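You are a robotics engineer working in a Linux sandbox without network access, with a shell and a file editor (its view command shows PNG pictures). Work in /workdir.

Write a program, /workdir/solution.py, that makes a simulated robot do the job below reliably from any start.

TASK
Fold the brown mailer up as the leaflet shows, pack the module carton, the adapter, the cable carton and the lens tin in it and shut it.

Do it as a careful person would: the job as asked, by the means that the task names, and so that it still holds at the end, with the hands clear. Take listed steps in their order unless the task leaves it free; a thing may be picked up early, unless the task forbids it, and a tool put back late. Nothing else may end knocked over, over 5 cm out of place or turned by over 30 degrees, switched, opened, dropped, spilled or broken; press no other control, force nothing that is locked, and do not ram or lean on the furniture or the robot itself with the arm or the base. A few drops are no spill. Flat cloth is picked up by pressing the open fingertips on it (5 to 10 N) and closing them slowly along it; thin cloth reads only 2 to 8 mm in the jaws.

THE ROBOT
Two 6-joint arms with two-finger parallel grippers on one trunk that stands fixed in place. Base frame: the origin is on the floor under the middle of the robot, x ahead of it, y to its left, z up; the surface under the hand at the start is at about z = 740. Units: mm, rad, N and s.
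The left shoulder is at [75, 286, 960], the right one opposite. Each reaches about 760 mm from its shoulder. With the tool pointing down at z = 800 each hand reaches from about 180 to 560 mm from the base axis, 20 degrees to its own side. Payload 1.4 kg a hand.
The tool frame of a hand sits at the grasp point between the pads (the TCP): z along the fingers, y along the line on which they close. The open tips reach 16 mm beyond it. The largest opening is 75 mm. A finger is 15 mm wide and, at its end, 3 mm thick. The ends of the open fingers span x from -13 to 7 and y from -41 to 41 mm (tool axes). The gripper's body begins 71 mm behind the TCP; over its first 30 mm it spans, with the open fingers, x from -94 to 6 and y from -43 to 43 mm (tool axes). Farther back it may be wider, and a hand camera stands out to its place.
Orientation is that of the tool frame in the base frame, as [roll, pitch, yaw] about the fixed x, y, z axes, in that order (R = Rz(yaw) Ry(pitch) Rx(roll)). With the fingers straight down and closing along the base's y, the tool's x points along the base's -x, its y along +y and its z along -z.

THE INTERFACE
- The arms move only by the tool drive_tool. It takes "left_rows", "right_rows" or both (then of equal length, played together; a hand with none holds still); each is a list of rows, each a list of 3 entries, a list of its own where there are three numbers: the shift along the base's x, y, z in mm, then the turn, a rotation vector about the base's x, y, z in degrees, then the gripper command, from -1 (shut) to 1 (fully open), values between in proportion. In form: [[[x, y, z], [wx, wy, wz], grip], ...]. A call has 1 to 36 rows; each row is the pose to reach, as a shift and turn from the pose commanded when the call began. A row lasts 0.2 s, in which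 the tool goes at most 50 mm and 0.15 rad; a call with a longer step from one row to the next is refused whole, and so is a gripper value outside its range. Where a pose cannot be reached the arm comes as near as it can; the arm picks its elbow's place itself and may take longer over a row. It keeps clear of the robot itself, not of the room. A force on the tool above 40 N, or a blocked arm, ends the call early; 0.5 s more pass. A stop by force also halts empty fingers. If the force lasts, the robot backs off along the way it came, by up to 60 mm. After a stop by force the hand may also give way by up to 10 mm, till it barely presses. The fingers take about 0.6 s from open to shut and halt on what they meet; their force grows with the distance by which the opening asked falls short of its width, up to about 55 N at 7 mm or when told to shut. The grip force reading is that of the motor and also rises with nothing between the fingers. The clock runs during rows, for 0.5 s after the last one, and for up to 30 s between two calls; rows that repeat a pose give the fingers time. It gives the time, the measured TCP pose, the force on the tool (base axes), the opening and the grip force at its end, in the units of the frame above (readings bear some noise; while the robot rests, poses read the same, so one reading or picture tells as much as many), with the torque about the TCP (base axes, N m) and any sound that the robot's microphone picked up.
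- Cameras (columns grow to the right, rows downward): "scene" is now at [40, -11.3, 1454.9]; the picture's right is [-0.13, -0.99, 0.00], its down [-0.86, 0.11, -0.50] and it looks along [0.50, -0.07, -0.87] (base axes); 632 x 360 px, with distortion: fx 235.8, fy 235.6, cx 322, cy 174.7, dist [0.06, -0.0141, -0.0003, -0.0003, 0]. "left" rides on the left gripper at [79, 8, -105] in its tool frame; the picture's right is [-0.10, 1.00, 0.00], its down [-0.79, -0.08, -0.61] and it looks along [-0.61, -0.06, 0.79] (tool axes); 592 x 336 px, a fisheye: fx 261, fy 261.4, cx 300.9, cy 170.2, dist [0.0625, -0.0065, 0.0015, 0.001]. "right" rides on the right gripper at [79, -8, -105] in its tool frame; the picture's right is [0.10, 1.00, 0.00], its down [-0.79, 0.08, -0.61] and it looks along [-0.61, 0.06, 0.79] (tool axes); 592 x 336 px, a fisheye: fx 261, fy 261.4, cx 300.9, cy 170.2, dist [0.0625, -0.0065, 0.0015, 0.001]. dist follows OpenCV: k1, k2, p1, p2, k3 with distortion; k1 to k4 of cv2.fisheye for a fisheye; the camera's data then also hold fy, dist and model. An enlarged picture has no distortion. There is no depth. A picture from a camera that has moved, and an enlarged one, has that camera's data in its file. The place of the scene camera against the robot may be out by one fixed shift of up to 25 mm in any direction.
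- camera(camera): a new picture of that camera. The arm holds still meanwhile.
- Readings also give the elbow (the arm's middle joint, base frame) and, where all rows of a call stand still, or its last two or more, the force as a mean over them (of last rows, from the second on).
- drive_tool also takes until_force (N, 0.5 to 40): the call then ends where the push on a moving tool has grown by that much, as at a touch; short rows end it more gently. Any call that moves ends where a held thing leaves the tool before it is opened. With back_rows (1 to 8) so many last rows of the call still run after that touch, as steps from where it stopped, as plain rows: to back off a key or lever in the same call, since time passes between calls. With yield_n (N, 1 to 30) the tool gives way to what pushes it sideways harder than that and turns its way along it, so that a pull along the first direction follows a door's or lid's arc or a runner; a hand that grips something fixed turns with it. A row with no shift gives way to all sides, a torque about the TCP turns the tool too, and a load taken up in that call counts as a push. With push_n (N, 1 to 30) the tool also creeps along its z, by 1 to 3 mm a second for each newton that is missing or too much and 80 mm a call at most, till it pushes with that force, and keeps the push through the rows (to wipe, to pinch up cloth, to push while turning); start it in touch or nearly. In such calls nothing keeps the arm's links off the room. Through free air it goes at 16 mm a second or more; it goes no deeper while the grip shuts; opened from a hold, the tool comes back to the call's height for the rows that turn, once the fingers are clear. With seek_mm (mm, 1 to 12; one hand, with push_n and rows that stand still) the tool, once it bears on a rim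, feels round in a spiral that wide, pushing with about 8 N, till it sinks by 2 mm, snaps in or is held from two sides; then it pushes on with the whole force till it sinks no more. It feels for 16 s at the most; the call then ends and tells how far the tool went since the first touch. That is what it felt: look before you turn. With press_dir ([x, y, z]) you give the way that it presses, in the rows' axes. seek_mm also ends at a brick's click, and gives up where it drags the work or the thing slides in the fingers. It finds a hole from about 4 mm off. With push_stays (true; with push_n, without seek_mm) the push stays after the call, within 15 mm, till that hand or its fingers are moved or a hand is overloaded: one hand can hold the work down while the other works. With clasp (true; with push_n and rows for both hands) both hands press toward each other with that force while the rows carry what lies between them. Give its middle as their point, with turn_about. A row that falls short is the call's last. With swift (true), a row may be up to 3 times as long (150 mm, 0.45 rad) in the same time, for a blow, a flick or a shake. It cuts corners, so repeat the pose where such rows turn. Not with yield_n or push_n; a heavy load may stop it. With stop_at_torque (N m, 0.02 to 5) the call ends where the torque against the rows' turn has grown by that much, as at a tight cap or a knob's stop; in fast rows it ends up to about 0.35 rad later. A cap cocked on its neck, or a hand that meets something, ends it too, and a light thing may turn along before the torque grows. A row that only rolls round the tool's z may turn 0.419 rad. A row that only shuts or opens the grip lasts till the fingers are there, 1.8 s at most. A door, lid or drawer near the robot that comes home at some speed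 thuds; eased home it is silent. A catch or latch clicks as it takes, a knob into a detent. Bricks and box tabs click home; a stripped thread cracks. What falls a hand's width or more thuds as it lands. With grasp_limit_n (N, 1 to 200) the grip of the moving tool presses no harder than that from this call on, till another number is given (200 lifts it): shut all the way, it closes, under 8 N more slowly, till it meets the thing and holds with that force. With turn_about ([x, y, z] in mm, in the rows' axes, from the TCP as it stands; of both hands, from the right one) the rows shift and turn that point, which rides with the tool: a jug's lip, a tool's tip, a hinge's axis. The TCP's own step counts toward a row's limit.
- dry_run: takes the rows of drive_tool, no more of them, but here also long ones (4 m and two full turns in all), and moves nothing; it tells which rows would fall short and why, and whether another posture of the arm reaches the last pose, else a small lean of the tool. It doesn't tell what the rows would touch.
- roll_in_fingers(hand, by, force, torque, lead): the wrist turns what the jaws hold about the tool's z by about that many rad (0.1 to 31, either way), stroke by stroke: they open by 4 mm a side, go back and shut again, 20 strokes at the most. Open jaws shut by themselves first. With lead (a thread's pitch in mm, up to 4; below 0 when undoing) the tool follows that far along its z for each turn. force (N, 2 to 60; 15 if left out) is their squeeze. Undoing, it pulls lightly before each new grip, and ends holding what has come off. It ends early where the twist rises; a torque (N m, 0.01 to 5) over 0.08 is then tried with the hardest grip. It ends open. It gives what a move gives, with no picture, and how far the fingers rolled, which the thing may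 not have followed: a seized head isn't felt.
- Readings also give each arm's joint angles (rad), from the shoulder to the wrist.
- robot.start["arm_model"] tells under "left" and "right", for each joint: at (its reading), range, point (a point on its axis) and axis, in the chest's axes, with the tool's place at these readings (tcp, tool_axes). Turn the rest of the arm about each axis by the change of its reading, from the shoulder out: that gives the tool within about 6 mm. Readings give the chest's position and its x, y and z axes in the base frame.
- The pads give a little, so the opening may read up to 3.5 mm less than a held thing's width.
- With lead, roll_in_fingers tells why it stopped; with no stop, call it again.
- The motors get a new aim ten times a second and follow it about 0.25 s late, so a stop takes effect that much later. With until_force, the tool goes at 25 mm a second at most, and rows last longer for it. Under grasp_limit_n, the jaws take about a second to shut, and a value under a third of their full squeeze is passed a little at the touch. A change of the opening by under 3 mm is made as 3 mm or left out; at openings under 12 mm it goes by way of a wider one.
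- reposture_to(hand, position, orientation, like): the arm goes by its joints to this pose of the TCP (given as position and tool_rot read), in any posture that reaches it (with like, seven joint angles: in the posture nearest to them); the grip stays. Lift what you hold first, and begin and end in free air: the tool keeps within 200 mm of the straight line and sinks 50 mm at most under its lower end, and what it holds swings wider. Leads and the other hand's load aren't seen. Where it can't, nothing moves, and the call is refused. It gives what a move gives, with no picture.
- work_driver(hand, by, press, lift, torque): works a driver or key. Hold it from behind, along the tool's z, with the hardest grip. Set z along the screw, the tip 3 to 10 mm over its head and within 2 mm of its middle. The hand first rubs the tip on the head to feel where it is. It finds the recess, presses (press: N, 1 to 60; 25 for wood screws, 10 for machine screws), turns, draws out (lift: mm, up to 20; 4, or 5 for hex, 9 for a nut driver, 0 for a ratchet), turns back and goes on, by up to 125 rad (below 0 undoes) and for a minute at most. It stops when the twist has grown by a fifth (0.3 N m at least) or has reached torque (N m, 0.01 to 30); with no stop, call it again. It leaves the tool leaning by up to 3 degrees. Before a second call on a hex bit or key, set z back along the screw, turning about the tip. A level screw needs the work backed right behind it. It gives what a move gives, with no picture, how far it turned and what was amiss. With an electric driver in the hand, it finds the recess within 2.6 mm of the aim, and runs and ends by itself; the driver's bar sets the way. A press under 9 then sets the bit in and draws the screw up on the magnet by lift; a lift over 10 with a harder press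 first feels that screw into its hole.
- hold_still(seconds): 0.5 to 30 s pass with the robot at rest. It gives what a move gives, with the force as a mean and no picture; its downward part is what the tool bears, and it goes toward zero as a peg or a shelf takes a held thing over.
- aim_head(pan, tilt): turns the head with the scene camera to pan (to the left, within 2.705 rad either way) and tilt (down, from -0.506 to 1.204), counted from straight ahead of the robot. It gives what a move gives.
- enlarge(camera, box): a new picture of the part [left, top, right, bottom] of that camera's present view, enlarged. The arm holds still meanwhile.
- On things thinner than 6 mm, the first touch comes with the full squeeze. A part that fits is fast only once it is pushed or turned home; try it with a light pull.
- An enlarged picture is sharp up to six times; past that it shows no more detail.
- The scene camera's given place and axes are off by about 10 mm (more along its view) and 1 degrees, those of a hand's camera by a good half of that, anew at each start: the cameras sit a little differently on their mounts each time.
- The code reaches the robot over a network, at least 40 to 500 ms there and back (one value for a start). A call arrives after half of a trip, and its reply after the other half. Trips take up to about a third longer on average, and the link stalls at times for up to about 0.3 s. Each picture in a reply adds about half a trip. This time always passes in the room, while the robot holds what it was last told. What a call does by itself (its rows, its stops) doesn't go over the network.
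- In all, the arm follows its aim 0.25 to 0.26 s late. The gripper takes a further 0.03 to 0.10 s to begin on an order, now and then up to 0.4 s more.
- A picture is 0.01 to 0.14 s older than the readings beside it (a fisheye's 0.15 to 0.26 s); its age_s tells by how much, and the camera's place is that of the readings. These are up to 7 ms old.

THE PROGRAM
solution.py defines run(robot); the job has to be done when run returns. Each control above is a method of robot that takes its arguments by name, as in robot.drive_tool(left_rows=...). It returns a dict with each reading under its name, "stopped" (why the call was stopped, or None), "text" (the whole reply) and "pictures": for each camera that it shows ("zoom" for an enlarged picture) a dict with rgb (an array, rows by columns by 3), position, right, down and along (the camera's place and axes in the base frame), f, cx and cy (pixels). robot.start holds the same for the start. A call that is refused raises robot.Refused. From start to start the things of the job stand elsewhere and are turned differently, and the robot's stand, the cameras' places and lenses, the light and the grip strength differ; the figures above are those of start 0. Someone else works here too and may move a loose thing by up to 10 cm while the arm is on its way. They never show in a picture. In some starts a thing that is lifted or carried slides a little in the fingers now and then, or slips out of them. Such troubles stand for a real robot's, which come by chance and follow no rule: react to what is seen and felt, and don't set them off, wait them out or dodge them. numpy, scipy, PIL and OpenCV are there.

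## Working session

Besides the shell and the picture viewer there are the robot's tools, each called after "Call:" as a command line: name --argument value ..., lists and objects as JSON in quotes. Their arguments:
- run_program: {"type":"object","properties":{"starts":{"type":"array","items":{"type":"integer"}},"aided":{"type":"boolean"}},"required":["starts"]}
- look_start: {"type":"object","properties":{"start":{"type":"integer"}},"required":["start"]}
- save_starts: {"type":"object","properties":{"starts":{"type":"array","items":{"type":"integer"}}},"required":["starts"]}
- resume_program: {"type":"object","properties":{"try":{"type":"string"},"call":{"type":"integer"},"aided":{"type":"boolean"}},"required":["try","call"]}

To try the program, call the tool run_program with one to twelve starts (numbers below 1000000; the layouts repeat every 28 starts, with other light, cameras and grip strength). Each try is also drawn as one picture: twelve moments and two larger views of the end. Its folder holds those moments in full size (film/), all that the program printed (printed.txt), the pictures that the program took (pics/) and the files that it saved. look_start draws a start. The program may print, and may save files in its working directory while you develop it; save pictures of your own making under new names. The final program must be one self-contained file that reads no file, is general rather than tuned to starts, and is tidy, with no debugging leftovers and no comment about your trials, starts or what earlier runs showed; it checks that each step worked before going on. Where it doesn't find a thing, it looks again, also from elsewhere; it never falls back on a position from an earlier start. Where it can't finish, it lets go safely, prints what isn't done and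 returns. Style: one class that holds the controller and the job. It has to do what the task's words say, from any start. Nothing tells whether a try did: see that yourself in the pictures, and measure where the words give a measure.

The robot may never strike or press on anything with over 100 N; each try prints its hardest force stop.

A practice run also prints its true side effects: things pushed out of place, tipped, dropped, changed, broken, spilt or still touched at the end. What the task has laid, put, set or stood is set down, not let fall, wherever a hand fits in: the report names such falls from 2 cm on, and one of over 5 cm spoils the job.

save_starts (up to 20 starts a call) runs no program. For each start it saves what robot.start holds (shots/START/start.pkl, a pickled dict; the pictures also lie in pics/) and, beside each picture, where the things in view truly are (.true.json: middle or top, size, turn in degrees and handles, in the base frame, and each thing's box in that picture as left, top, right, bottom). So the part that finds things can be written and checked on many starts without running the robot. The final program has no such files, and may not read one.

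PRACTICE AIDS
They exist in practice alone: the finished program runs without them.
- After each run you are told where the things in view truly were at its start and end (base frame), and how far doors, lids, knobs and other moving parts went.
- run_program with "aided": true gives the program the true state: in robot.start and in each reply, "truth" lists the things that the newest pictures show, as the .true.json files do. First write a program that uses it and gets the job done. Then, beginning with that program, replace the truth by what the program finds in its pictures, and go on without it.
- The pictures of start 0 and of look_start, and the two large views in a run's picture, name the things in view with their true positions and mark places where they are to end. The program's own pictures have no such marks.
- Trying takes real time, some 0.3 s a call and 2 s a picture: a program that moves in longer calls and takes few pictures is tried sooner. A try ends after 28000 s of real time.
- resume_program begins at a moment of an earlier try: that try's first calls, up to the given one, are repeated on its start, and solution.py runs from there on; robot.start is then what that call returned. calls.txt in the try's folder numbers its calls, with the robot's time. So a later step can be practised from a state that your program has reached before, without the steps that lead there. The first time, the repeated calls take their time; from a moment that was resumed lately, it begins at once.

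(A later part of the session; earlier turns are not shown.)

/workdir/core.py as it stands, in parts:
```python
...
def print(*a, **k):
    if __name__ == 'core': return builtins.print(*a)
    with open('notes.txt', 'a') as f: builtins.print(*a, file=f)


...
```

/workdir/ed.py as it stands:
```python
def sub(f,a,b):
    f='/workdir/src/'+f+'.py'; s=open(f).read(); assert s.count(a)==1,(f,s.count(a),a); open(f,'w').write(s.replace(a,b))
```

```bash
cd /workdir; cat src/d_pack.py
```

```text
    # ------------------------------------------------------------ the table and the things on it

    def survey(self):
        """Finds the things that are not yet packed, the table's edge and what else stands on it."""
        wanted, things = [name for name in THINGS if name not in self.packed], {}
        for spread in (400, 520):
            self.park(spread)
            self.look()
            views = [self.zoom([(x, side * y, TABLE) for x in (230, 790) for y in (-20, 560)]) for side in (-1, 1)]
            paints = [paint_map(view.rgb) for view in views]
            for name in (name for name in wanted if name not in things):
                found = [find_thing(view, self.masked(view, seen, name), THINGS[name], (200, -620), (600, 1240))
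                         for view, seen in zip(views, paints)]
                for score, body in sorted(found, key=lambda match: -match[0]):
                    body = self.spot(name, body) if score > 0.3 and name not in things else None
                    if body is not None:
                        things[name] = body
            if len(things) == len(wanted):
                break
        self.things.update(things)
        self.things.update({name: self.seek(name) for name in wanted if name not in things})
        self.draw_map(views, paints)

    def seek(self, name):
        """Looks for a thing with the hands' cameras: beside the mailer, behind it and in it."""
        for hand in (THINGS[name].hand, OTHER[THINGS[name].hand]):
            s, found = SIDE[hand], []
            for x, y, bearing in [(330, 320, 0), (470, 330, 0), (520, 260, 60), (380, 170, 70)]:
                lookout = pose(rot_z(s * bearing) @ aim(-UP, (-1, 0, 0)), (x, -s * y, TABLE + 180))
                self.come(hand, dict(pose=lookout, grip=1), dict(rows=2))
                view = self.look(hand)
                paints = self.masked(view, paint_map(view.rgb), name)
                found.append(find_thing(view, paints, THINGS[name], (200, -620), (600, 1240)))
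                self.note('   seek', name, hand, found[-1][0], found[-1][1] and found[-1][1].place[:2, 3])
            self.park()
            score, body = max(found, key=lambda match: match[0])
            if score > 0.55:
                return body
        raise Trouble(f"the {name} is not in sight")

    def spot(self, name, body, hand=None):
        """The thing as a close view shows it near where it is thought to be, or None."""
        middle = body.place[:3, 3]
        view = self.look(hand) if hand else self.zoom([middle - 70, middle + 70])
        paints = paint_map(view.rgb) if hand else self.masked(view, paint_map(view.rgb), name)
        score, body = find_thing(view, paints, THINGS[name], middle[:2] - 45, (90, 90), middle[2])
        self.note('   spot', name, hand, score, body and body.place[:2, 3], body and heading(body.place))
        expected = (hand or self.inside(middle)) and body is not None and np.linalg.norm(body.place[:3, 3] - middle) < 14
        return body if score > (0.45 if expected else 0.68) else None

    def masked(self, view, paints, name):
        """The paints without the shade in the mailer and the other packed things, and with a mark where
        the front wall may hide this one."""
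        masked, poses = np.uint8(paints), panel_poses(self.box, self.folds)
        masked[(silhouette(view, poses) > 0) & (paints == DARK)] = paint("card")
        for other in set(self.packed) - {name}:
            hull = cv2.convexHull(np.int32(project(view, np.vstack(body_corners(self.things[other])))))
            cv2.fillConvexPoly(masked, hull, paint("card"))
        if self.locked:
            masked[silhouette(view, poses, ["front wall"]) > 0] = HIDDEN
        own = (paints == paint(THINGS[name].paint)) & (THINGS[name].paint != "white")
        return np.where(own, paints, masked)

    def draw_map(self, views, paints):
        kinds = [("mat",), ("red",), ("red", "white", "card")]
        right, left = (top_view(view._replace(rgb=np.float32(np.dstack(
            [np.isin(seen, [paint(name) for name in kind]) for kind in kinds]))),
            MAP_CORNER, MAP_SIZE, MAP_STEP, TABLE) for view, seen in zip(views, paints))
        middle = cells((0, 0))[1]
        mat, red, tall = np.moveaxis(np.uint8(np.hstack([right[:, :middle], left[:, middle:]]) > 0.4), -1, 0)
        solid = cv2.morphologyEx(mat, cv2.MORPH_OPEN, disc(8))
        first = int(np.percentile(solid[:, middle - 160:middle + 160].argmax(0), 25))
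        self.edge, self.wall = MAP_CORNER + MAP_STEP * np.array([first, np.median(solid[first + 12:first + 140].argmax(1))])
        eye, poses = views[0].pose[:3, 3], panel_poses(self.box, self.folds)
        known = [np.vstack(body_corners(body)) for body in self.things.values()]
        known += [carry(poses[name], panel.corners) for name, panel in PANELS.items()]
        foreign = 1 - widened(np.max([shadow(eye, points) for points in known], axis=0), 8)
        foreign[:cells((self.edge + 10, 0))[0]] = 0
        low = np.maximum(red, cv2.morphologyEx(1 - mat, cv2.MORPH_OPEN, disc(5))) * foreign
        tall = cv2.morphologyEx(tall * foreign, cv2.MORPH_CLOSE, disc(5))
        self.clutter = np.maximum(14 * low, 80 * cv2.morphologyEx(tall, cv2.MORPH_OPEN, disc(14)))
        self.bare = 1 - low
        self.bare[:cells((self.edge + 10, 0))[0]] = 0

    def heights(self, but=None, box=None, folds=None):
        """How high the table is built up, cell by cell."""
        heights = patch() if self.clutter is None else self.clutter.copy()
        solids = [np.vstack(body_corners(body)) for name, body in self.things.items() if name != but]
        if self.box is not None:
            poses = panel_poses(self.box if box is None else box, self.folds if folds is None else folds)
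            solids += [carry(poses[name], panel.corners) for name, panel in PANELS.items()]
        for points in solids:
            top = np.uint8(np.clip(points[:, 2].max() - TABLE, 0, 255))
            heights = np.maximum(heights, top * patch(cv2.convexHull(np.float32(points[:, :2]))[:, 0]))
        return widened(heights, 5)

    # ------------------------------------------------------------ taking and setting down

    def strain(self, hand, heights, tip, width):
        """How awkward it is to come down to a thing with the fingertips there; None if it cannot be done.
        A nearly straight arm is unsteady, so it is left to grasps that lean far out."""
        poses, bend = [tip, raised(tip, 35), raised(tip, 70)], 0.6 if tip[2, 2] < -0.69 else 0
        room = min(headroom(heights, place, min(OPENING, width + 24)) for place in poses)
        if room < 0.5 or min(map(self.off_wall, poses)) < 0:
            return None
        postures = []
        for place in poses:
            postures.append(self.posture(hand, place))
            if postures[-1] is None or postures[-1][2] < bend or np.abs(postures[-1] - postures[0]).max() > 1:
                return None
        return abs(postures[0][5]) + 0.3 * abs(postures[0][4] - np.pi / 2)

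    def grasps(self, hand, heights, body, bearings, leans):
        """The grasps that can be made, lean by lean and the easiest first."""
        for degrees, skew, short in leans:
            turns = range(0, 360, 20) if body.round else [bearing + side for bearing in bearings for side in {skew, -skew}]
            grasps = [grasp_on(body, bearing, degrees, short / (1 + body.round)) for bearing in turns]
            strains = [self.strain(hand, heights, grasp.frame @ grasp.tip, grasp.width) for grasp in grasps]
            for _, _, index in sorted((grasp.width > 50, strain, index) for index, (grasp, strain)
                                      in enumerate(zip(grasps, strains)) if strain is not None):
                yield grasps[index]

    def packing_grasp(self, name, body, heights):
        """A grasp with which the thing can be set on its berth, or None."""
        thing = THINGS[name]
        bearings, leans = ((90, 270), (8, 18, 0, 26)) if thing.berth[1] > 0 else ((0, 180), (22, 26))
        return next(self.grasps(thing.hand, heights, body, bearings, [(degrees, 0, 0) for degrees in leans]), None)

    def follow(self, name, hand):
        """How far a thing has shifted (mm or degrees) as a hand's camera shows it, and its body, if it is in sight."""
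        before = self.things[name]
        body = self.spot(name, before, hand)
        if body is None or (body.size != before.size).any():
            return np.inf, body
        change = invert(before.place) @ body.place
        angle = 0 if body.round else (heading(change) + 90) % 180 - 90
        return max(np.linalg.norm(change[:2, 3]), abs(angle)), body._replace(place=before.place @ slide(*change[:2, 3], angle))

    def lay_down(self, name):
        """Tips a thing that has come to stand on its end onto its face again."""
        hand, body, heights = THINGS[name].hand, self.things[name], self.heights(name)
        for degrees, bearing, spin in product((0, 25, -25), (0, 180), (0, 180, 90, 270)):
            frame, rotation = body.place @ slide(0, 0, bearing), rot_y(-degrees) @ rot_z(spin) @ aim(-UP, (-1, 0, 0))
            start, end = (frame @ pose(rotation, (x, 0, body.size[2] - 12)) for x in (-35, 25))
            if all(self.strain(hand, heights, place, 0) is not None for place in (start, end)):
                self.come(hand, dict(pose=raised(start, 35), grip=-1), dict(pose=start))
                self.go(hand, 4, dict(pose=end))
                self.things[name] = Body(np.array(THINGS[name].size), False, frame @ slide(40, 0, 90))
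                return self.let_go(hand, 35)
        raise Trouble(f"the hand cannot get at the {name}")

    def reach_for(self, name, choose):
        """Brings the open fingers close over a thing. Gives the grasp and its pose in the thing's frame.
        Where the last look from close by is at odds with the one from higher up, that is taken again."""
        hand, again = THINGS[name].hand, False
        for _ in range(5):
            if self.things[name].size[2] > 50:
                self.lay_down(name)
            grasp = choose(self.things[name])
            if grasp is None:
                break
            hold, wide = invert(self.things[name].place) @ grasp.frame @ grasp.tip, grip_for(grasp.width + 24)
            way = self.route(hand, raised(self.things[name].place @ hold, 70), self.heights())
            self.move(speed=40, **{hand: [dict(station, grip=wide, rows=1) for station in way] + [dict(rows=2)]})
            shift, body = self.follow(name, hand)
            if body is None:
                raise Trouble(f"the {name} is no longer where it was")
            self.things[name] = body
            if shift < 11:
                self.go(hand, 20, dict(pose=raised(body.place @ hold, 35)))
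                self.settle(hand, 2.5)
                near, body = (0, body) if again and shift < 4 else self.follow(name, hand)
                if near < 6:
                    self.things[name] = body
                    return grasp, hold
            again = shift < 11
        raise Trouble(f"the hand cannot get at the {name}")

    def take(self, name, choose):
        """Lifts a thing by the grasp that `choose` gives for it."""
        hand = THINGS[name].hand
        grasp, hold = self.reach_for(name, choose)
        tip = self.things[name].place @ hold
        self.move(speed=8, **{hand: [dict(pose=tip), dict(rows=1)]})
        self.note('   down', gap_between(tip, self.actual(hand))[0], [x['centre'] for x in self.robot.truth or [] if x['name'] == name])
        if self.actual(hand)[2, 3] > tip[2, 3] + 6:
            raise Trouble(f"the fingers do not get down beside the {name}")
        self.move(squeeze=25, **{hand: [dict(grip=-1, rows=1), dict(rows=6)]})
        self.check_hold(name, grasp)
        self.move(speed=10, **{hand: [dict(pose=raised(tip, 35))]})
        self.check_hold(name, grasp)
        return grasp

    def check_hold(self, name, grasp):
        gap = self.reading[THINGS[name].hand + "_finger_gap"]
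        self.note('   holds', gap, grasp.width)
        if not -7 < gap - grasp.width < 12:
            raise Trouble(f"the {name} is not well between the fingers")

    def set_down(self, name, grasp, tip, play, shove=(0, 0, 0)):
        """Lowers a thing till it bears, shoves it along, opens the fingers by some play and lifts them off."""
        hand = THINGS[name].hand
        height = self.goal(hand)[2, 3] - tip[2, 3]
        self.settle(hand, 2.2)
        self.check_hold(name, grasp)
        self.move(speed=10, **{hand: [dict(pose=blend(tip, self.goal(hand), 0.3))]})
        self.move(speed=5, **{hand: [dict(pose=tip), dict(pose=pose(at=shove) @ tip, push=(0, 0, -1), rows=2)]})
        gap = max(self.reading[hand + "_finger_gap"], grasp.width - 3) + play
        self.move(squeeze=200, **{hand: [dict(grip=grip_for(gap), rows=1), dict(rows=3)]})
        self.move(speed=12, **{hand: [dict(pose=raised(tip, height), push=(0, 0, 0))]})

    # ------------------------------------------------------------ making room

    def plan_move(self, name, body, banned, tray):
        """A grasp, and a frame to bring it to off the banned cells, from where the thing can be
        packed if any such place is free."""
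        hand = THINGS[name].hand
        heights, later = self.heights(name), self.heights(name, *tray)
        free = cv2.erode(self.bare * (1 - banned) * (np.maximum(heights, later) == 0), disc(18))
        base = self.true[hand].points[0, :2]
        places = np.array([(x, y) for x in range(280, 680, 15) for y in range(-550, 551, 15)])
        places = places[free[tuple(cells(places).T)] > 0]
        room = cv2.distanceTransform(free, cv2.DIST_L2, 3)[tuple(cells(places).T)] * MAP_STEP
        reach = np.linalg.norm(places - base, axis=1)
        cost = (0.3 * np.linalg.norm(places - body.place[:2, 3], axis=1) + np.maximum(np.abs(reach - 420), 50)
                - 4 * np.minimum(room, 40))
        places = places[np.argsort(cost)][np.sort(cost) < np.inf][:400]
        leans = [(10, 0, 0), (25, 0, 0), (35, 0, 0), (44, 0, 0), (44, 0, 10), (44, 20, 8), (48, 0, 14), (48, 20, 12),
                 (52, 0, 15), (52, 20, 13)]
        spare = None
        for grasp in islice(self.grasps(hand, heights, body, (90, 270, 0, 180), leans), 3):
            for place in places[np.linalg.norm(places - base, axis=1) < 620][:120:2]:
                outward = np.degrees(np.arctan2(*(place - base)[::-1]))
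                for bearing in outward + np.array([0, 45, -45, 80, -80]):
                    frame = pose(rot_z(bearing), (*place, TABLE))
                    moved = body._replace(place=frame @ invert(grasp.frame) @ body.place)
                    if (widened(patch(body_corners(moved)[0]), 6) * (banned | 1 - self.bare | (heights > 0))).any():
                        continue
                    if self.strain(hand, heights, frame @ grasp.tip, grasp.width) is None:
                        continue
                    if self.packing_grasp(name, moved, later) is not None:
                        return grasp, frame
                    spare = spare or (grasp, frame)
        return spare

    def move_thing(self, name, banned, tray):
        """Sets a thing down somewhere else on the table."""
        hand, plan = THINGS[name].hand, []

        def choose(body):
            plan[:] = self.plan_move(name, body, banned, tray) or [None]
            return plan[0]

        grasp, frame = self.take(name, choose), plan[1]
        self.note('move', name, 'to', frame[:2, 3], heading(frame))
        tip = frame @ grasp.tip
        self.move(speed=30, **{hand: self.route(hand, raised(tip, 35), self.heights(name))})
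        self.set_down(name, grasp, tip, 20)
        self.things[name] = self.things[name]._replace(place=frame @ invert(grasp.frame) @ self.things[name].place)

    def in_the_way(self, banned):
        return [name for name, body in self.things.items()
                if name not in self.packed and (patch(body_corners(body)[0]) * banned).any()]

    def move_off(self, names, banned):
        """Moves things off the banned cells, to where they can be packed from."""
        for name in names:
            self.guarded(f"moving the {name}", lambda: self.move_thing(name, banned, (self.home, TRAY)))
        self.survey()

    def elbow_room(self):
        return patch(flat(self.home, both_sides(HALF_ELBOW_ROOM)))

    def clear_workplace(self):
        self.survey()
        for _ in range(6):
            astray = self.in_the_way(self.elbow_room())
            if not astray:
                return
            self.move_off(astray, self.elbow_room())
        raise Trouble("there is no room to fold the mailer")

    # ------------------------------------------------------------ packing

    def inside(self, points, margin=0):
        """Whether these points lie within the walls of the folded tray, by a margin along u and v."""
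        return len(self.locked) == 2 and (np.abs(carry(invert(self.box), points)[..., :2]) + margin < (90, 55)).all()

    def stowed(self, body):
        """Whether a thing lies in the mailer, clear of where the lid, its wings and the tuck flap go."""
        foot = body_corners(body)[0]
        return self.inside(foot, (6, -3)) and carry(invert(self.box), foot)[:, 1].min() > -48 and body.size[2] < 50

    def draw_back(self, name):
        """Presses lightly on a thing that lies too near the front wall and draws it away from there."""
        hand, body = THINGS[name].hand, self.things[name]
        rotation, u = tilt(hand, 9, 26), np.clip(carry(invert(self.box), body.place[:3, 3])[0], -55, 55)
        self.come(hand, self.at(rotation, (u, -50, 125), grip=-1))
        self.hold(hand, rotation, (u, -27), 4, body.size[2])
        self.go(hand, 4, self.at(rotation, (0.85 * u, -15, body.size[2] + 3.5), push=(0, 2, -4)), dict(rows=2))
        self.let_go(hand, 50)

    def pack(self, name):
        def choose(body):
            return self.packing_grasp(name, body, self.heights(name))

        body = self.things[name]
        if self.inside(body.place[:3, 3]) and carry(invert(self.box), body.place[:3, 3])[1] < -15 and body.size[2] < 50:
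            self.draw_back(name)
        elif choose(body) is None:
            near = widened(patch(flat(self.box, both_sides([(150, -90), (150, 90)]))), 60)
            self.move_thing(name, near, (self.box, self.folds))
        else:
            self.bring_in(name, self.take(name, choose))

    def bring_in(self, name, grasp):
        """Carries a thing round the lid and over the wall and sets it on its berth."""
        thing, hand = THINGS[name], THINGS[name].hand
        frame = self.box @ berth_frame(thing, grasp.width)
        tip = frame @ grasp.tip
        shove = 7 * (thing.berth[1] < 0) * self.box[:3, 1]
        over = pose(at=74 * frame[:3, 2] - shove) @ tip
        beside, rise = (pose(tip[:3, :3], carry(self.box, (SIDE[hand] * u, -25, w))) for u, w in [(235, 42), (150, 82)])
        self.move(speed=30, **{hand: self.route(hand, beside, self.heights(name))})
        self.check_hold(name, grasp)
        self.move(speed=20, **{hand: [dict(pose=rise), dict(pose=over)]})
        self.set_down(name, grasp, tip, 13, shove)
        self.things[name] = self.things[name]._replace(place=self.box @ raised(slide(*thing.berth, 90), CARD / 2))

    def check_packed(self, name):
        """Looks where a thing has got to, and finds all of them anew if that is not in the mailer."""
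        self.inspect({"lid": (-20, 30)})
        body = self.spot(name, self.things[name]) if self.inside(self.things[name].place[:3, 3]) else None
        if body is None:
            self.survey()
        else:
            self.things[name] = body
        self.note('packed?', name, carry(invert(self.box), self.things[name].place[:3, 3]), heading(invert(self.box) @ self.things[name].place))
        if self.stowed(self.things[name]):
            self.packed.append(name)
```

```bash
cd /workdir; cat src/f_job.py src/dev.py; ls shots | wc -l; grep -n "rgb" src/c_fold.py src/e_slide.py
```

```text
    # ------------------------------------------------------------ the job

    def withdraw(self):
        """Sets down what a hand holds and lifts the hands off whatever they touch, a pressing one last."""
        for hand in sorted(HANDS, key=lambda h: self.reading[h + "_force"][2]):
            gap, here = self.reading[hand + "_finger_gap"], self.actual(hand)
            self.go(hand, 10, dict(pose=here, push=(0, 0, 0), rows=4))
            while gap > 14 and self.grip[hand] < -0.99 and self.miss(hand) < 9 and self.goal(hand)[2, 3] > TABLE + 8:
                self.go(hand, 6, dict(pose=raised(self.goal(hand), max(-12, TABLE + 7 - self.goal(hand)[2, 3]))))
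            if grip_for(gap - 0.8) > self.grip[hand]:
                self.move(squeeze=200, **{hand: [dict(grip=grip_for(gap + 14), rows=4)]})
            if here[2, 3] < TABLE + 215:
                above = raised(self.goal(hand), 75)
                upright = here[2, 2] < -0.45 and self.reaches(hand, above)
                self.go(hand, 12, dict(pose=above if upright else backed(self.goal(hand), 60)))

    def guarded(self, what, step):
        """Does a step and parks the hands, after taking them off the work if it has gone wrong."""
        for action in (step, self.withdraw, self.withdraw, self.park):
            try:
                action()
                return self.park()
            except (Trouble, self.robot.Refused) as trouble:
                print(f"{what}: {trouble}")
        raise Trouble("the hands are not free to move")

    def attempt(self, what, step, check, done, tries=5):
        """Does a step until a look shows that it has worked; puts right what has been shifted meanwhile."""
        for count in range(tries):
            if done():
                self.mark(what.replace(' ', '_'))
                return
            if self.strayed():
                self.put_back()
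            if count > 1 and len(self.locked) < 2:
                self.guarded("the things", self.clear_workplace)
            self.guarded(what, step)
            check()
        if not done():
            raise Trouble(f"{what} did not succeed in {tries} tries")

    def folded(self, degrees, *names):
        return all(self.folds[name] >= degrees for name in names)

    def fold_tray(self):
        def inspect_walls():
            self.inspect({"front wall": (0, 110), "back wall": (0, 110)})

        self.attempt("raising the front wall", self.raise_front_wall, inspect_walls, lambda: self.folded(76, "front wall"))
        self.attempt("raising the back wall", self.raise_back_wall, inspect_walls, lambda: self.folded(76, "back wall"))
        for hand in HANDS[::-1]:
            ears = dict.fromkeys([f"{hand} back ear", f"{hand} front ear"], (-20, 110))
            self.attempt(f"folding the {hand} ears", lambda: self.fold_ears(hand),
                         lambda: self.inspect({**STANDING, **ears}), lambda: self.folded(68, *ears))
        for hand in HANDS:
            self.attempt(f"rolling the {hand} wall", lambda: self.roll_wall(hand), lambda: self.inspect_side(hand),
                         lambda: hand in self.locked)

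    def pack_things(self):
        self.survey()
        for name in THINGS:
            self.attempt(f"packing the {name}", lambda: self.pack(name), lambda: self.check_packed(name),
                         lambda: name in self.packed, 8)

    def close_mailer(self):
        self.fold_wings()
        self.attempt("shutting the lid", self.shut_lid, self.inspect_lid, lambda: self.folded(85, "lid", "tuck"))

    def do_job(self):
        stages = [("looking at the flat mailer", self.calibrate), ("bringing it into place", self.place_blank),
                  ("folding the tray", self.fold_tray), ("packing the things", self.pack_things),
                  ("shutting the lid", self.close_mailer)]
        for index, (_, stage) in enumerate(stages):
            try:
                stage()
            except (Trouble, self.robot.Refused) as trouble:
                print(f"Given up: {trouble}. Not done: " + "; ".join(what for what, _ in stages[index:]))
                with suppress(Trouble):
                    self.guarded("letting go", self.withdraw)
                return
        print("The mailer is folded, packed and shut.")
    def note(self, *a):
        print(f"[{self.robot.n}]", *[np.round(x, 2).tolist() if isinstance(x, (np.ndarray, float, np.floating)) else x for x in a])

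    def mark(self, name):
        import pickle
        if os.path.exists(f'mark_{name}.pkl') and name in self.__dict__.setdefault('marked', set()): return
        self.__dict__.setdefault('marked', set()).add(name)
        d = {k: v for k, v in self.__dict__.items() if k != 'robot'}
        d['reading'] = {k: v for k, v in d['reading'].items() if k != 'pictures'}
        d['arms'] = {h: tuple(a) for h, a in d['arms'].items()}; d['true'] = {h: tuple(a) for h, a in d['true'].items()}
        d['things'] = {k: tuple(b) for k, b in d['things'].items()}
        d['scene'] = tuple(d['scene']._replace(rgb=d['scene'].rgb * 0))
        pickle.dump((self.robot.n, d), open(f'mark_{name}.pkl', 'wb'))
        print('MARK', name, 'call', self.robot.n, 'clock', self.reading.get('clock'))

    def state(self, **k):
        pass

    def tell(self, label='', hands=HANDS, pic=False):
        if pic: self.snap()
        shown = self.__dict__.setdefault('shown', {})
        s = ' '.join(f"{k}={v:.0f}" for k, v in sorted(self.robot.fresh.items()) if abs(v - shown.get(k, 0)) > 1.4 or (not hands and abs(v) > 1.4))
        shown.update({k: v for k, v in self.robot.fresh.items() if f'{k}=' in s})
        m = [x for x in self.robot.truth or [] if x['name'] == 'brown mailer']
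        b = f" box{[int(c) for c in m[0]['centre']]} {m[0]['yaw']:.0f} t{m[0]['tilt']}" if m else ''
        if b != shown.get('box'): s += b; shown['box'] = b
        for h in hands:
            B = invert(self.box)
            s += f" | {h[0]} at{np.round(carry(B, self.actual(h)[:3, 3])).astype(int).tolist()} err{np.round(B[:3,:3] @ (self.actual(h)[:3, 3] - self.goal(h)[:3, 3])).astype(int).tolist()} F{np.round(B[:3,:3] @ self.reading[h + '_force']).astype(int).tolist()}"
        print(f"[{self.robot.n}] {label}: {s}".replace(', ', ','))

    def snap(self):
        return self.zoom(carry(self.box, [(-230, -130, 0), (230, -130, 0), (-150, 200, 60), (150, 200, 60)]))


import builtins, os
def print(*a, **k):
    if __name__ == 'core': return builtins.print(*a)
    with open('notes.txt', 'a') as f: builtins.print(*a, file=f)


class Proxy:
    def __init__(self, robot, n=0):
        self._r, self.n, self.start, self.Refused, self.truth, self.log = robot, n, robot.start, robot.Refused, robot.start.get('truth'), []
        self.known, self.fresh = {}, {}
    def __getattr__(self, name):
        f = getattr(self._r, name)
        def call(**k):
            self.n += 1
            r = f(**k)
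            self.truth = r.get('truth', self.truth)
            if 'truth' in r:
                self.fresh = {short(x['name']): x['now'] for x in r['truth'] if 'now' in x}; self.known.update(self.fresh)
            self.log.append((self.n, name, k, {a: b for a, b in r.items() if a != 'pictures'}))
            if r.get('stopped') and 'left the tool' not in str(r['stopped']): print(f'[{self.n}] STOP', str(r['stopped'])[:90])
            for line in r['text'].split('\n'):
                if any(w in line.lower() for w in ('sound', 'click', 'thud', 'heard', 'crack', 'leant')): print(f'[{self.n}] SOUND', line)
            return r
        return call


def run(robot):
    import pickle, base64, zlib, traceback, time
    t0 = time.time()
    if STATE:
        key = min(STATE, key=lambda k: abs(k[-1] - robot.start['clock']) + 30 * np.abs(np.subtract(k[:-1], robot.start.get('left_joint angles', k[:-1]))).sum()) if 'clock' in robot.start else None
        if key is None:
            key = min(STATE, key=lambda k: pick(STATE[k], robot.start))
        n, d = pickle.loads(zlib.decompress(base64.b64decode(STATE[key])))
        p = Packer.__new__(Packer); p.__dict__.update(d); p.robot = Proxy(robot, n)
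        p.arms = {h: Arm(*a) for h, a in p.arms.items()}; p.true = {h: Arm(*a) for h, a in p.true.items()}; p.scene = View(*p.scene); revive(p)
    else:
        p = Packer(Proxy(robot))
    try:
        experiment(p)
    except Exception:
        print(traceback.format_exc()); builtins.print(p.robot.n, ' '.join(x.name for x in traceback.extract_tb(__import__('sys').exc_info()[2])[2:]), traceback.format_exc().splitlines()[-1][:200])
    pickle.dump(p.robot.log, open('log.pkl', 'wb'))
    builtins.print('real time', round(time.time() - t0), 'cpu', round(time.process_time()))


def mkst(p):
    def st(R, at, push=None, off=(0, 0, 0), **k):
        B = p.box
        if push is not None: k['push'] = B[:3, :3] @ np.array(push, float)
        return dict(pose=B @ pose(R, np.array(at, float) - R @ np.array(off, float)), **k)
    return st

def ang(p, name):
    return p.robot.fresh.get(name, float('nan'))

def short(name):
    name = name.replace('brown mailer ', '')
    for a, b in [('left ', 'l'), ('right ', 'r'), ('lid wing', 'W'), ('wing', 'W'), ('wall top', 'T'), ('outer wall', 'O'), ('inner wall', 'I'), ('front ear', 'fe'), ('back ear', 'be'), ('front wall', 'F'), ('back wall', 'B'), ('tuck flap', 'K'), ('tuck', 'K'), ('lid', 'L')]:
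        name = name.replace(a, b)
    return name

LONG = {short(n): n for n in PANELS}
def folds(**k): return {LONG[a]: b for a, b in k.items()}

def revive(p):
    for k, v in dict(adrift=set(HANDS), head=(0, 1.0), bias={h: np.zeros(6) for h in HANDS}, clicked=False, locked=set(), owed={}, things={}, packed=[], clutter=None, bare=None, edge=None, wall=-485.0).items(): p.__dict__.setdefault(k, v)
    if p.edge is not None: p.__dict__.setdefault('home', pose(rot_z(-90), (max(395, p.edge + 144) if p.edge < 275 else p.edge + 88, 0, 741.5)))
    p.folds = {**dict.fromkeys(PANELS, 0), **p.folds}
    p.things = {k: Body(*b) for k, b in p.things.items()}

def pick(raw, start):
    import pickle, base64, zlib
    n, d = pickle.loads(zlib.decompress(base64.b64decode(raw)))
    cam = list(start['pictures'].values())[0]
    return np.abs(np.subtract(cam['position'], View(*d['scene']).pose[:3, 3])).sum()
28
```

Call:
save_starts --starts '[5000,5001,5002,5003,5004,5005,5006,5007,5008,5009,5010,5011,5012,5013,5014,5015,5016,5017,5018,5019]'

```text
shots/5000: start.pkl, pics/000_scene.true.json, pics/000_right.true.json, pics/000_left.true.json
shots/5001: start.pkl, pics/000_scene.true.json, pics/000_right.true.json, pics/000_left.true.json
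shots/5002: start.pkl, pics/000_scene.true.json, pics/000_right.true.json, pics/000_left.true.json
shots/5003: start.pkl, pics/000_scene.true.json, pics/000_right.true.json, pics/000_left.true.json
shots/5004: start.pkl, pics/000_scene.true.json, pics/000_right.true.json, pics/000_left.true.json
shots/5005: start.pkl, pics/000_scene.true.json, pics/000_right.true.json, pics/000_left.true.json
shots/5006: start.pkl, pics/000_scene.true.json, pics/000_right.true.json, pics/000_left.true.json
shots/5007: start.pkl, pics/000_scene.true.json, pics/000_right.true.json, pics/000_left.true.json
shots/5008: start.pkl, pics/000_scene.true.json, pics/000_right.true.json, pics/000_left.true.json
shots/5009: start.pkl, pics/000_scene.true.json, pics/000_right.true.json, pics/000_left.true.json
shots/5010: start.pkl, pics/000_scene.true.json, pics/000_right.true.json, pics/000_left.true.json
shots/5011: start.pkl, pics/000_scene.true.json, pics/000_right.true.json, pics/000_left.true.json
shots/5012: start.pkl, pics/000_scene.true.json, pics/000_right.true.json, pics/000_left.true.json
shots/5013: start.pkl, pics/000_scene.true.json, pics/000_right.true.json, pics/000_left.true.json
shots/5014: start.pkl, pics/000_scene.true.json, pics/000_right.true.json, pics/000_left.true.json
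shots/5015: start.pkl, pics/000_scene.true.json, pics/000_right.true.json, pics/000_left.true.json
shots/5016: start.pkl, pics/000_scene.true.json, pics/000_right.true.json, pics/000_left.true.json
shots/5017: start.pkl, pics/000_scene.true.json, pics/000_right.true.json, pics/000_left.true.json
shots/5018: start.pkl, pics/000_scene.true.json, pics/000_right.true.json, pics/000_left.true.json
shots/5019: start.pkl, pics/000_scene.true.json, pics/000_right.true.json, pics/000_left.true.json
```

Call:
save_starts --starts '[5020,5021,5022,5023,5024,5025,5026,5027,5028,5029,5030,5031,5032,5033,5034,5035,5036,5037,5038,5039]'

```text
shots/5020: start.pkl, pics/000_scene.true.json, pics/000_right.true.json, pics/000_left.true.json
shots/5021: start.pkl, pics/000_scene.true.json, pics/000_right.true.json, pics/000_left.true.json
shots/5022: start.pkl, pics/000_scene.true.json, pics/000_right.true.json, pics/000_left.true.json
shots/5023: start.pkl, pics/000_scene.true.json, pics/000_right.true.json, pics/000_left.true.json
shots/5024: start.pkl, pics/000_scene.true.json, pics/000_right.true.json, pics/000_left.true.json
shots/5025: start.pkl, pics/000_scene.true.json, pics/000_right.true.json, pics/000_left.true.json
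shots/5026: start.pkl, pics/000_scene.true.json, pics/000_right.true.json, pics/000_left.true.json
shots/5027: start.pkl, pics/000_scene.true.json, pics/000_right.true.json, pics/000_left.true.json
shots/5028: start.pkl, pics/000_scene.true.json, pics/000_right.true.json, pics/000_left.true.json
shots/5029: start.pkl, pics/000_scene.true.json, pics/000_right.true.json, pics/000_left.true.json
shots/5030: start.pkl, pics/000_scene.true.json, pics/000_right.true.json, pics/000_left.true.json
shots/5031: start.pkl, pics/000_scene.true.json, pics/000_right.true.json, pics/000_left.true.json
shots/5032: start.pkl, pics/000_scene.true.json, pics/000_right.true.json, pics/000_left.true.json
shots/5033: start.pkl, pics/000_scene.true.json, pics/000_right.true.json, pics/000_left.true.json
shots/5034: start.pkl, pics/000_scene.true.json, pics/000_right.true.json, pics/000_left.true.json
shots/5035: start.pkl, pics/000_scene.true.json, pics/000_right.true.json, pics/000_left.true.json
shots/5036: start.pkl, pics/000_scene.true.json, pics/000_right.true.json, pics/000_left.true.json
shots/5037: start.pkl, pics/000_scene.true.json, pics/000_right.true.json, pics/000_left.true.json
shots/5038: start.pkl, pics/000_scene.true.json, pics/000_right.true.json, pics/000_left.true.json
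shots/5039: start.pkl, pics/000_scene.true.json, pics/000_right.true.json, pics/000_left.true.json
```

Call:
save_starts --starts '[5040,5041,5042,5043,5044,5045,5046,5047,5048,5049,5050,5051,5052,5053,5054,5055,5056,5057,5058,5059]'

```text
shots/5040: start.pkl, pics/000_scene.true.json, pics/000_right.true.json, pics/000_left.true.json
shots/5041: start.pkl, pics/000_scene.true.json, pics/000_right.true.json, pics/000_left.true.json
shots/5042: start.pkl, pics/000_scene.true.json, pics/000_right.true.json, pics/000_left.true.json
shots/5043: start.pkl, pics/000_scene.true.json, pics/000_right.true.json, pics/000_left.true.json
shots/5044: start.pkl, pics/000_scene.true.json, pics/000_right.true.json, pics/000_left.true.json
shots/5045: start.pkl, pics/000_scene.true.json, pics/000_right.true.json, pics/000_left.true.json
shots/5046: start.pkl, pics/000_scene.true.json, pics/000_right.true.json, pics/000_left.true.json
shots/5047: start.pkl, pics/000_scene.true.json, pics/000_right.true.json, pics/000_left.true.json
shots/5048: start.pkl, pics/000_scene.true.json, pics/000_right.true.json, pics/000_left.true.json
shots/5049: start.pkl, pics/000_scene.true.json, pics/000_right.true.json, pics/000_left.true.json
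shots/5050: start.pkl, pics/000_scene.true.json, pics/000_right.true.json, pics/000_left.true.json
shots/5051: start.pkl, pics/000_scene.true.json, pics/000_right.true.json, pics/000_left.true.json
shots/5052: start.pkl, pics/000_scene.true.json, pics/000_right.true.json, pics/000_left.true.json
shots/5053: start.pkl, pics/000_scene.true.json, pics/000_right.true.json, pics/000_left.true.json
shots/5054: start.pkl, pics/000_scene.true.json, pics/000_right.true.json, pics/000_left.true.json
shots/5055: start.pkl, pics/000_scene.true.json, pics/000_right.true.json, pics/000_left.true.json
shots/5056: start.pkl, pics/000_scene.true.json, pics/000_right.true.json, pics/000_left.true.json
shots/5057: start.pkl, pics/000_scene.true.json, pics/000_right.true.json, pics/000_left.true.json
shots/5058: start.pkl, pics/000_scene.true.json, pics/000_right.true.json, pics/000_left.true.json
shots/5059: start.pkl, pics/000_scene.true.json, pics/000_right.true.json, pics/000_left.true.json
```

```bash
cd /workdir; cat > cast2.py <<'E'
import glob,cv2,numpy as np,sys
rows=[]
for f in sorted(glob.glob('shots/*/pics/000_*.png')):
    raw=cv2.imread(f)[...,::-1].astype(np.float32)
    im=cv2.GaussianBlur(raw,(0,0),1.2)
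    l=np.log(im+5); a=l[...,0]-l[...,1]; b=l[...,2]-l[...,1]
    ok=(im[...,1]>50)&(im.max(-1)<253)
    mat=ok&(a+b<-0.3)&(a<-0.08)
    m=np.array([np.median(a[mat]),np.median(b[mat])])
    noise=np.median(np.abs(raw-im)[mat])*1.48
    rows.append((f,*m,np.median(im[...,1][mat]),mat.mean(),noise,(raw.max(-1)>=254).mean()))
for c in('scene','left','right'):
    A=np.array([r[1:] for r in rows if c in r[0]]); N=[r[0].split('/')[1] for r in rows if c in r[0]]
    print(c,len(A))
    for i,n in enumerate('a b G share noise sat'.split()):
        o=np.argsort(A[:,i]); print('  ',n,np.round(np.percentile(A[:,i],[0,3,50,97,100]),2),[N[k] for k in o[:2]],[N[k] for k in o[-2:]])
E
python3 cast2.py
```

```text
scene 88
   a [-0.36 -0.32 -0.26 -0.21 -0.19] ['26', '5011'] ['5023', '5025']
   b [-0.32 -0.28 -0.23 -0.15 -0.13] ['5023', '5025'] ['5052', '5027']
   G [108.99 113.09 133.67 165.38 190.68] ['20', '5036'] ['7', '5031']
   share [0.08 0.08 0.14 0.21 0.24] ['5049', '19'] ['5033', '5028']
   noise [0.88 0.92 1.45 2.43 2.45] ['12', '5002'] ['27', '1']
   sat [0.   0.   0.02 0.06 0.09] ['5004', '23'] ['5006', '5031']
left 88
   a [-0.32 -0.3  -0.25 -0.2  -0.18] ['13', '26'] ['5053', '18']
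   b [-0.31 -0.29 -0.21 -0.13 -0.11] ['5053', '5023'] ['19', '5027']
   G [113.95 122.36 153.39 198.33 213.51] ['5054', '21'] ['5045', '5049']
   share [0.2  0.22 0.31 0.45 0.48] ['5025', '5038'] ['5028', '21']
   noise [0.76 0.81 1.28 2.22 2.49] ['5027', '25'] ['5049', '5016']
   sat [0.   0.   0.   0.03 0.06] ['15', '14'] ['5049', '18']
right 88
   a [-0.35 -0.31 -0.26 -0.2  -0.12] ['5011', '5016'] ['5047', '5031']
   b [-0.36 -0.28 -0.21 -0.14 -0.12] ['5031', '5023'] ['5045', '5027']
   G [110.32 117.18 154.61 198.52 202.13] ['5009', '5056'] ['5003', '18']
   share [0.15 0.17 0.29 0.4  0.41] ['6', '4'] ['5014', '5030']
   noise [0.69 0.72 1.22 2.19 2.29] ['5007', '14'] ['24', '5049']
   sat [0.   0.   0.   0.02 0.03] ['0', '14'] ['5003', '5031']
```

```bash
cd /workdir; python3 - <<'E'
from ed import sub
sub('a_head','''# Colours as logarithms of red and of blue over green, less those of the mat.
''','''# Colours as logarithms of red and of blue over green: those of the mat, and how the others differ from it.
MAT = np.array([-0.255, -0.22])
''')
sub('a_head','''def card_map(rgb):''','''def shades_of(rgb):
    """Logarithms of red over green, of blue over green and of green."""
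    red, green, blue = np.moveaxis(np.log(cv2.GaussianBlur(rgb.astype(np.float32), (0, 0), 0.7) + 12), -1, 0)
    return np.dstack([red - green, blue - green, green])


def white_balance(rgb):
    """The gains that give the mat its usual colour, or None where too little of it is in sight."""
    shades = shades_of(rgb)
    mat = (shades[..., 0] + shades[..., 1] < -0.28) & (shades[..., 0] < 0) & (rgb[..., 1] > 70)
    if mat.mean() < 0.06:
        return None
    red, blue = np.median(rgb[mat][:, ::2] / rgb[mat][:, 1:2], axis=0)
    return np.float32([MAT[0] / red, 1, MAT[1] / blue])


def card_map(rgb):''')
E
python3 - <<'E'
import glob,cv2,numpy as np
R=[]
for f in sorted(glob.glob('/workdir/shots/*/pics/000_*.png')):
    rgb=cv2.imread(f)[...,::-1]
    l=np.log(cv2.GaussianBlur(rgb.astype(np.float32),(0,0),0.7)+12); a=l[...,0]-l[...,1]; b=l[...,2]-l[...,1]
    mat=(a+b<-0.28)&(a<0)&(rgb[...,1]>70)
    R.append([*np.median(rgb[mat][:,::2]/rgb[mat][:,1:2],axis=0),np.median(a[mat]+b[mat]),mat.mean()])
print(np.round(np.percentile(R,[0,5,50,95,100],axis=0),3))
E
```

```text
[[ 0.684  0.692 -0.505  0.078]
 [ 0.729  0.752 -0.488  0.104]
 [ 0.767  0.8   -0.447  0.26 ]
 [ 0.811  0.859 -0.397  0.402]
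 [ 0.883  0.89  -0.357  0.48 ]]
```

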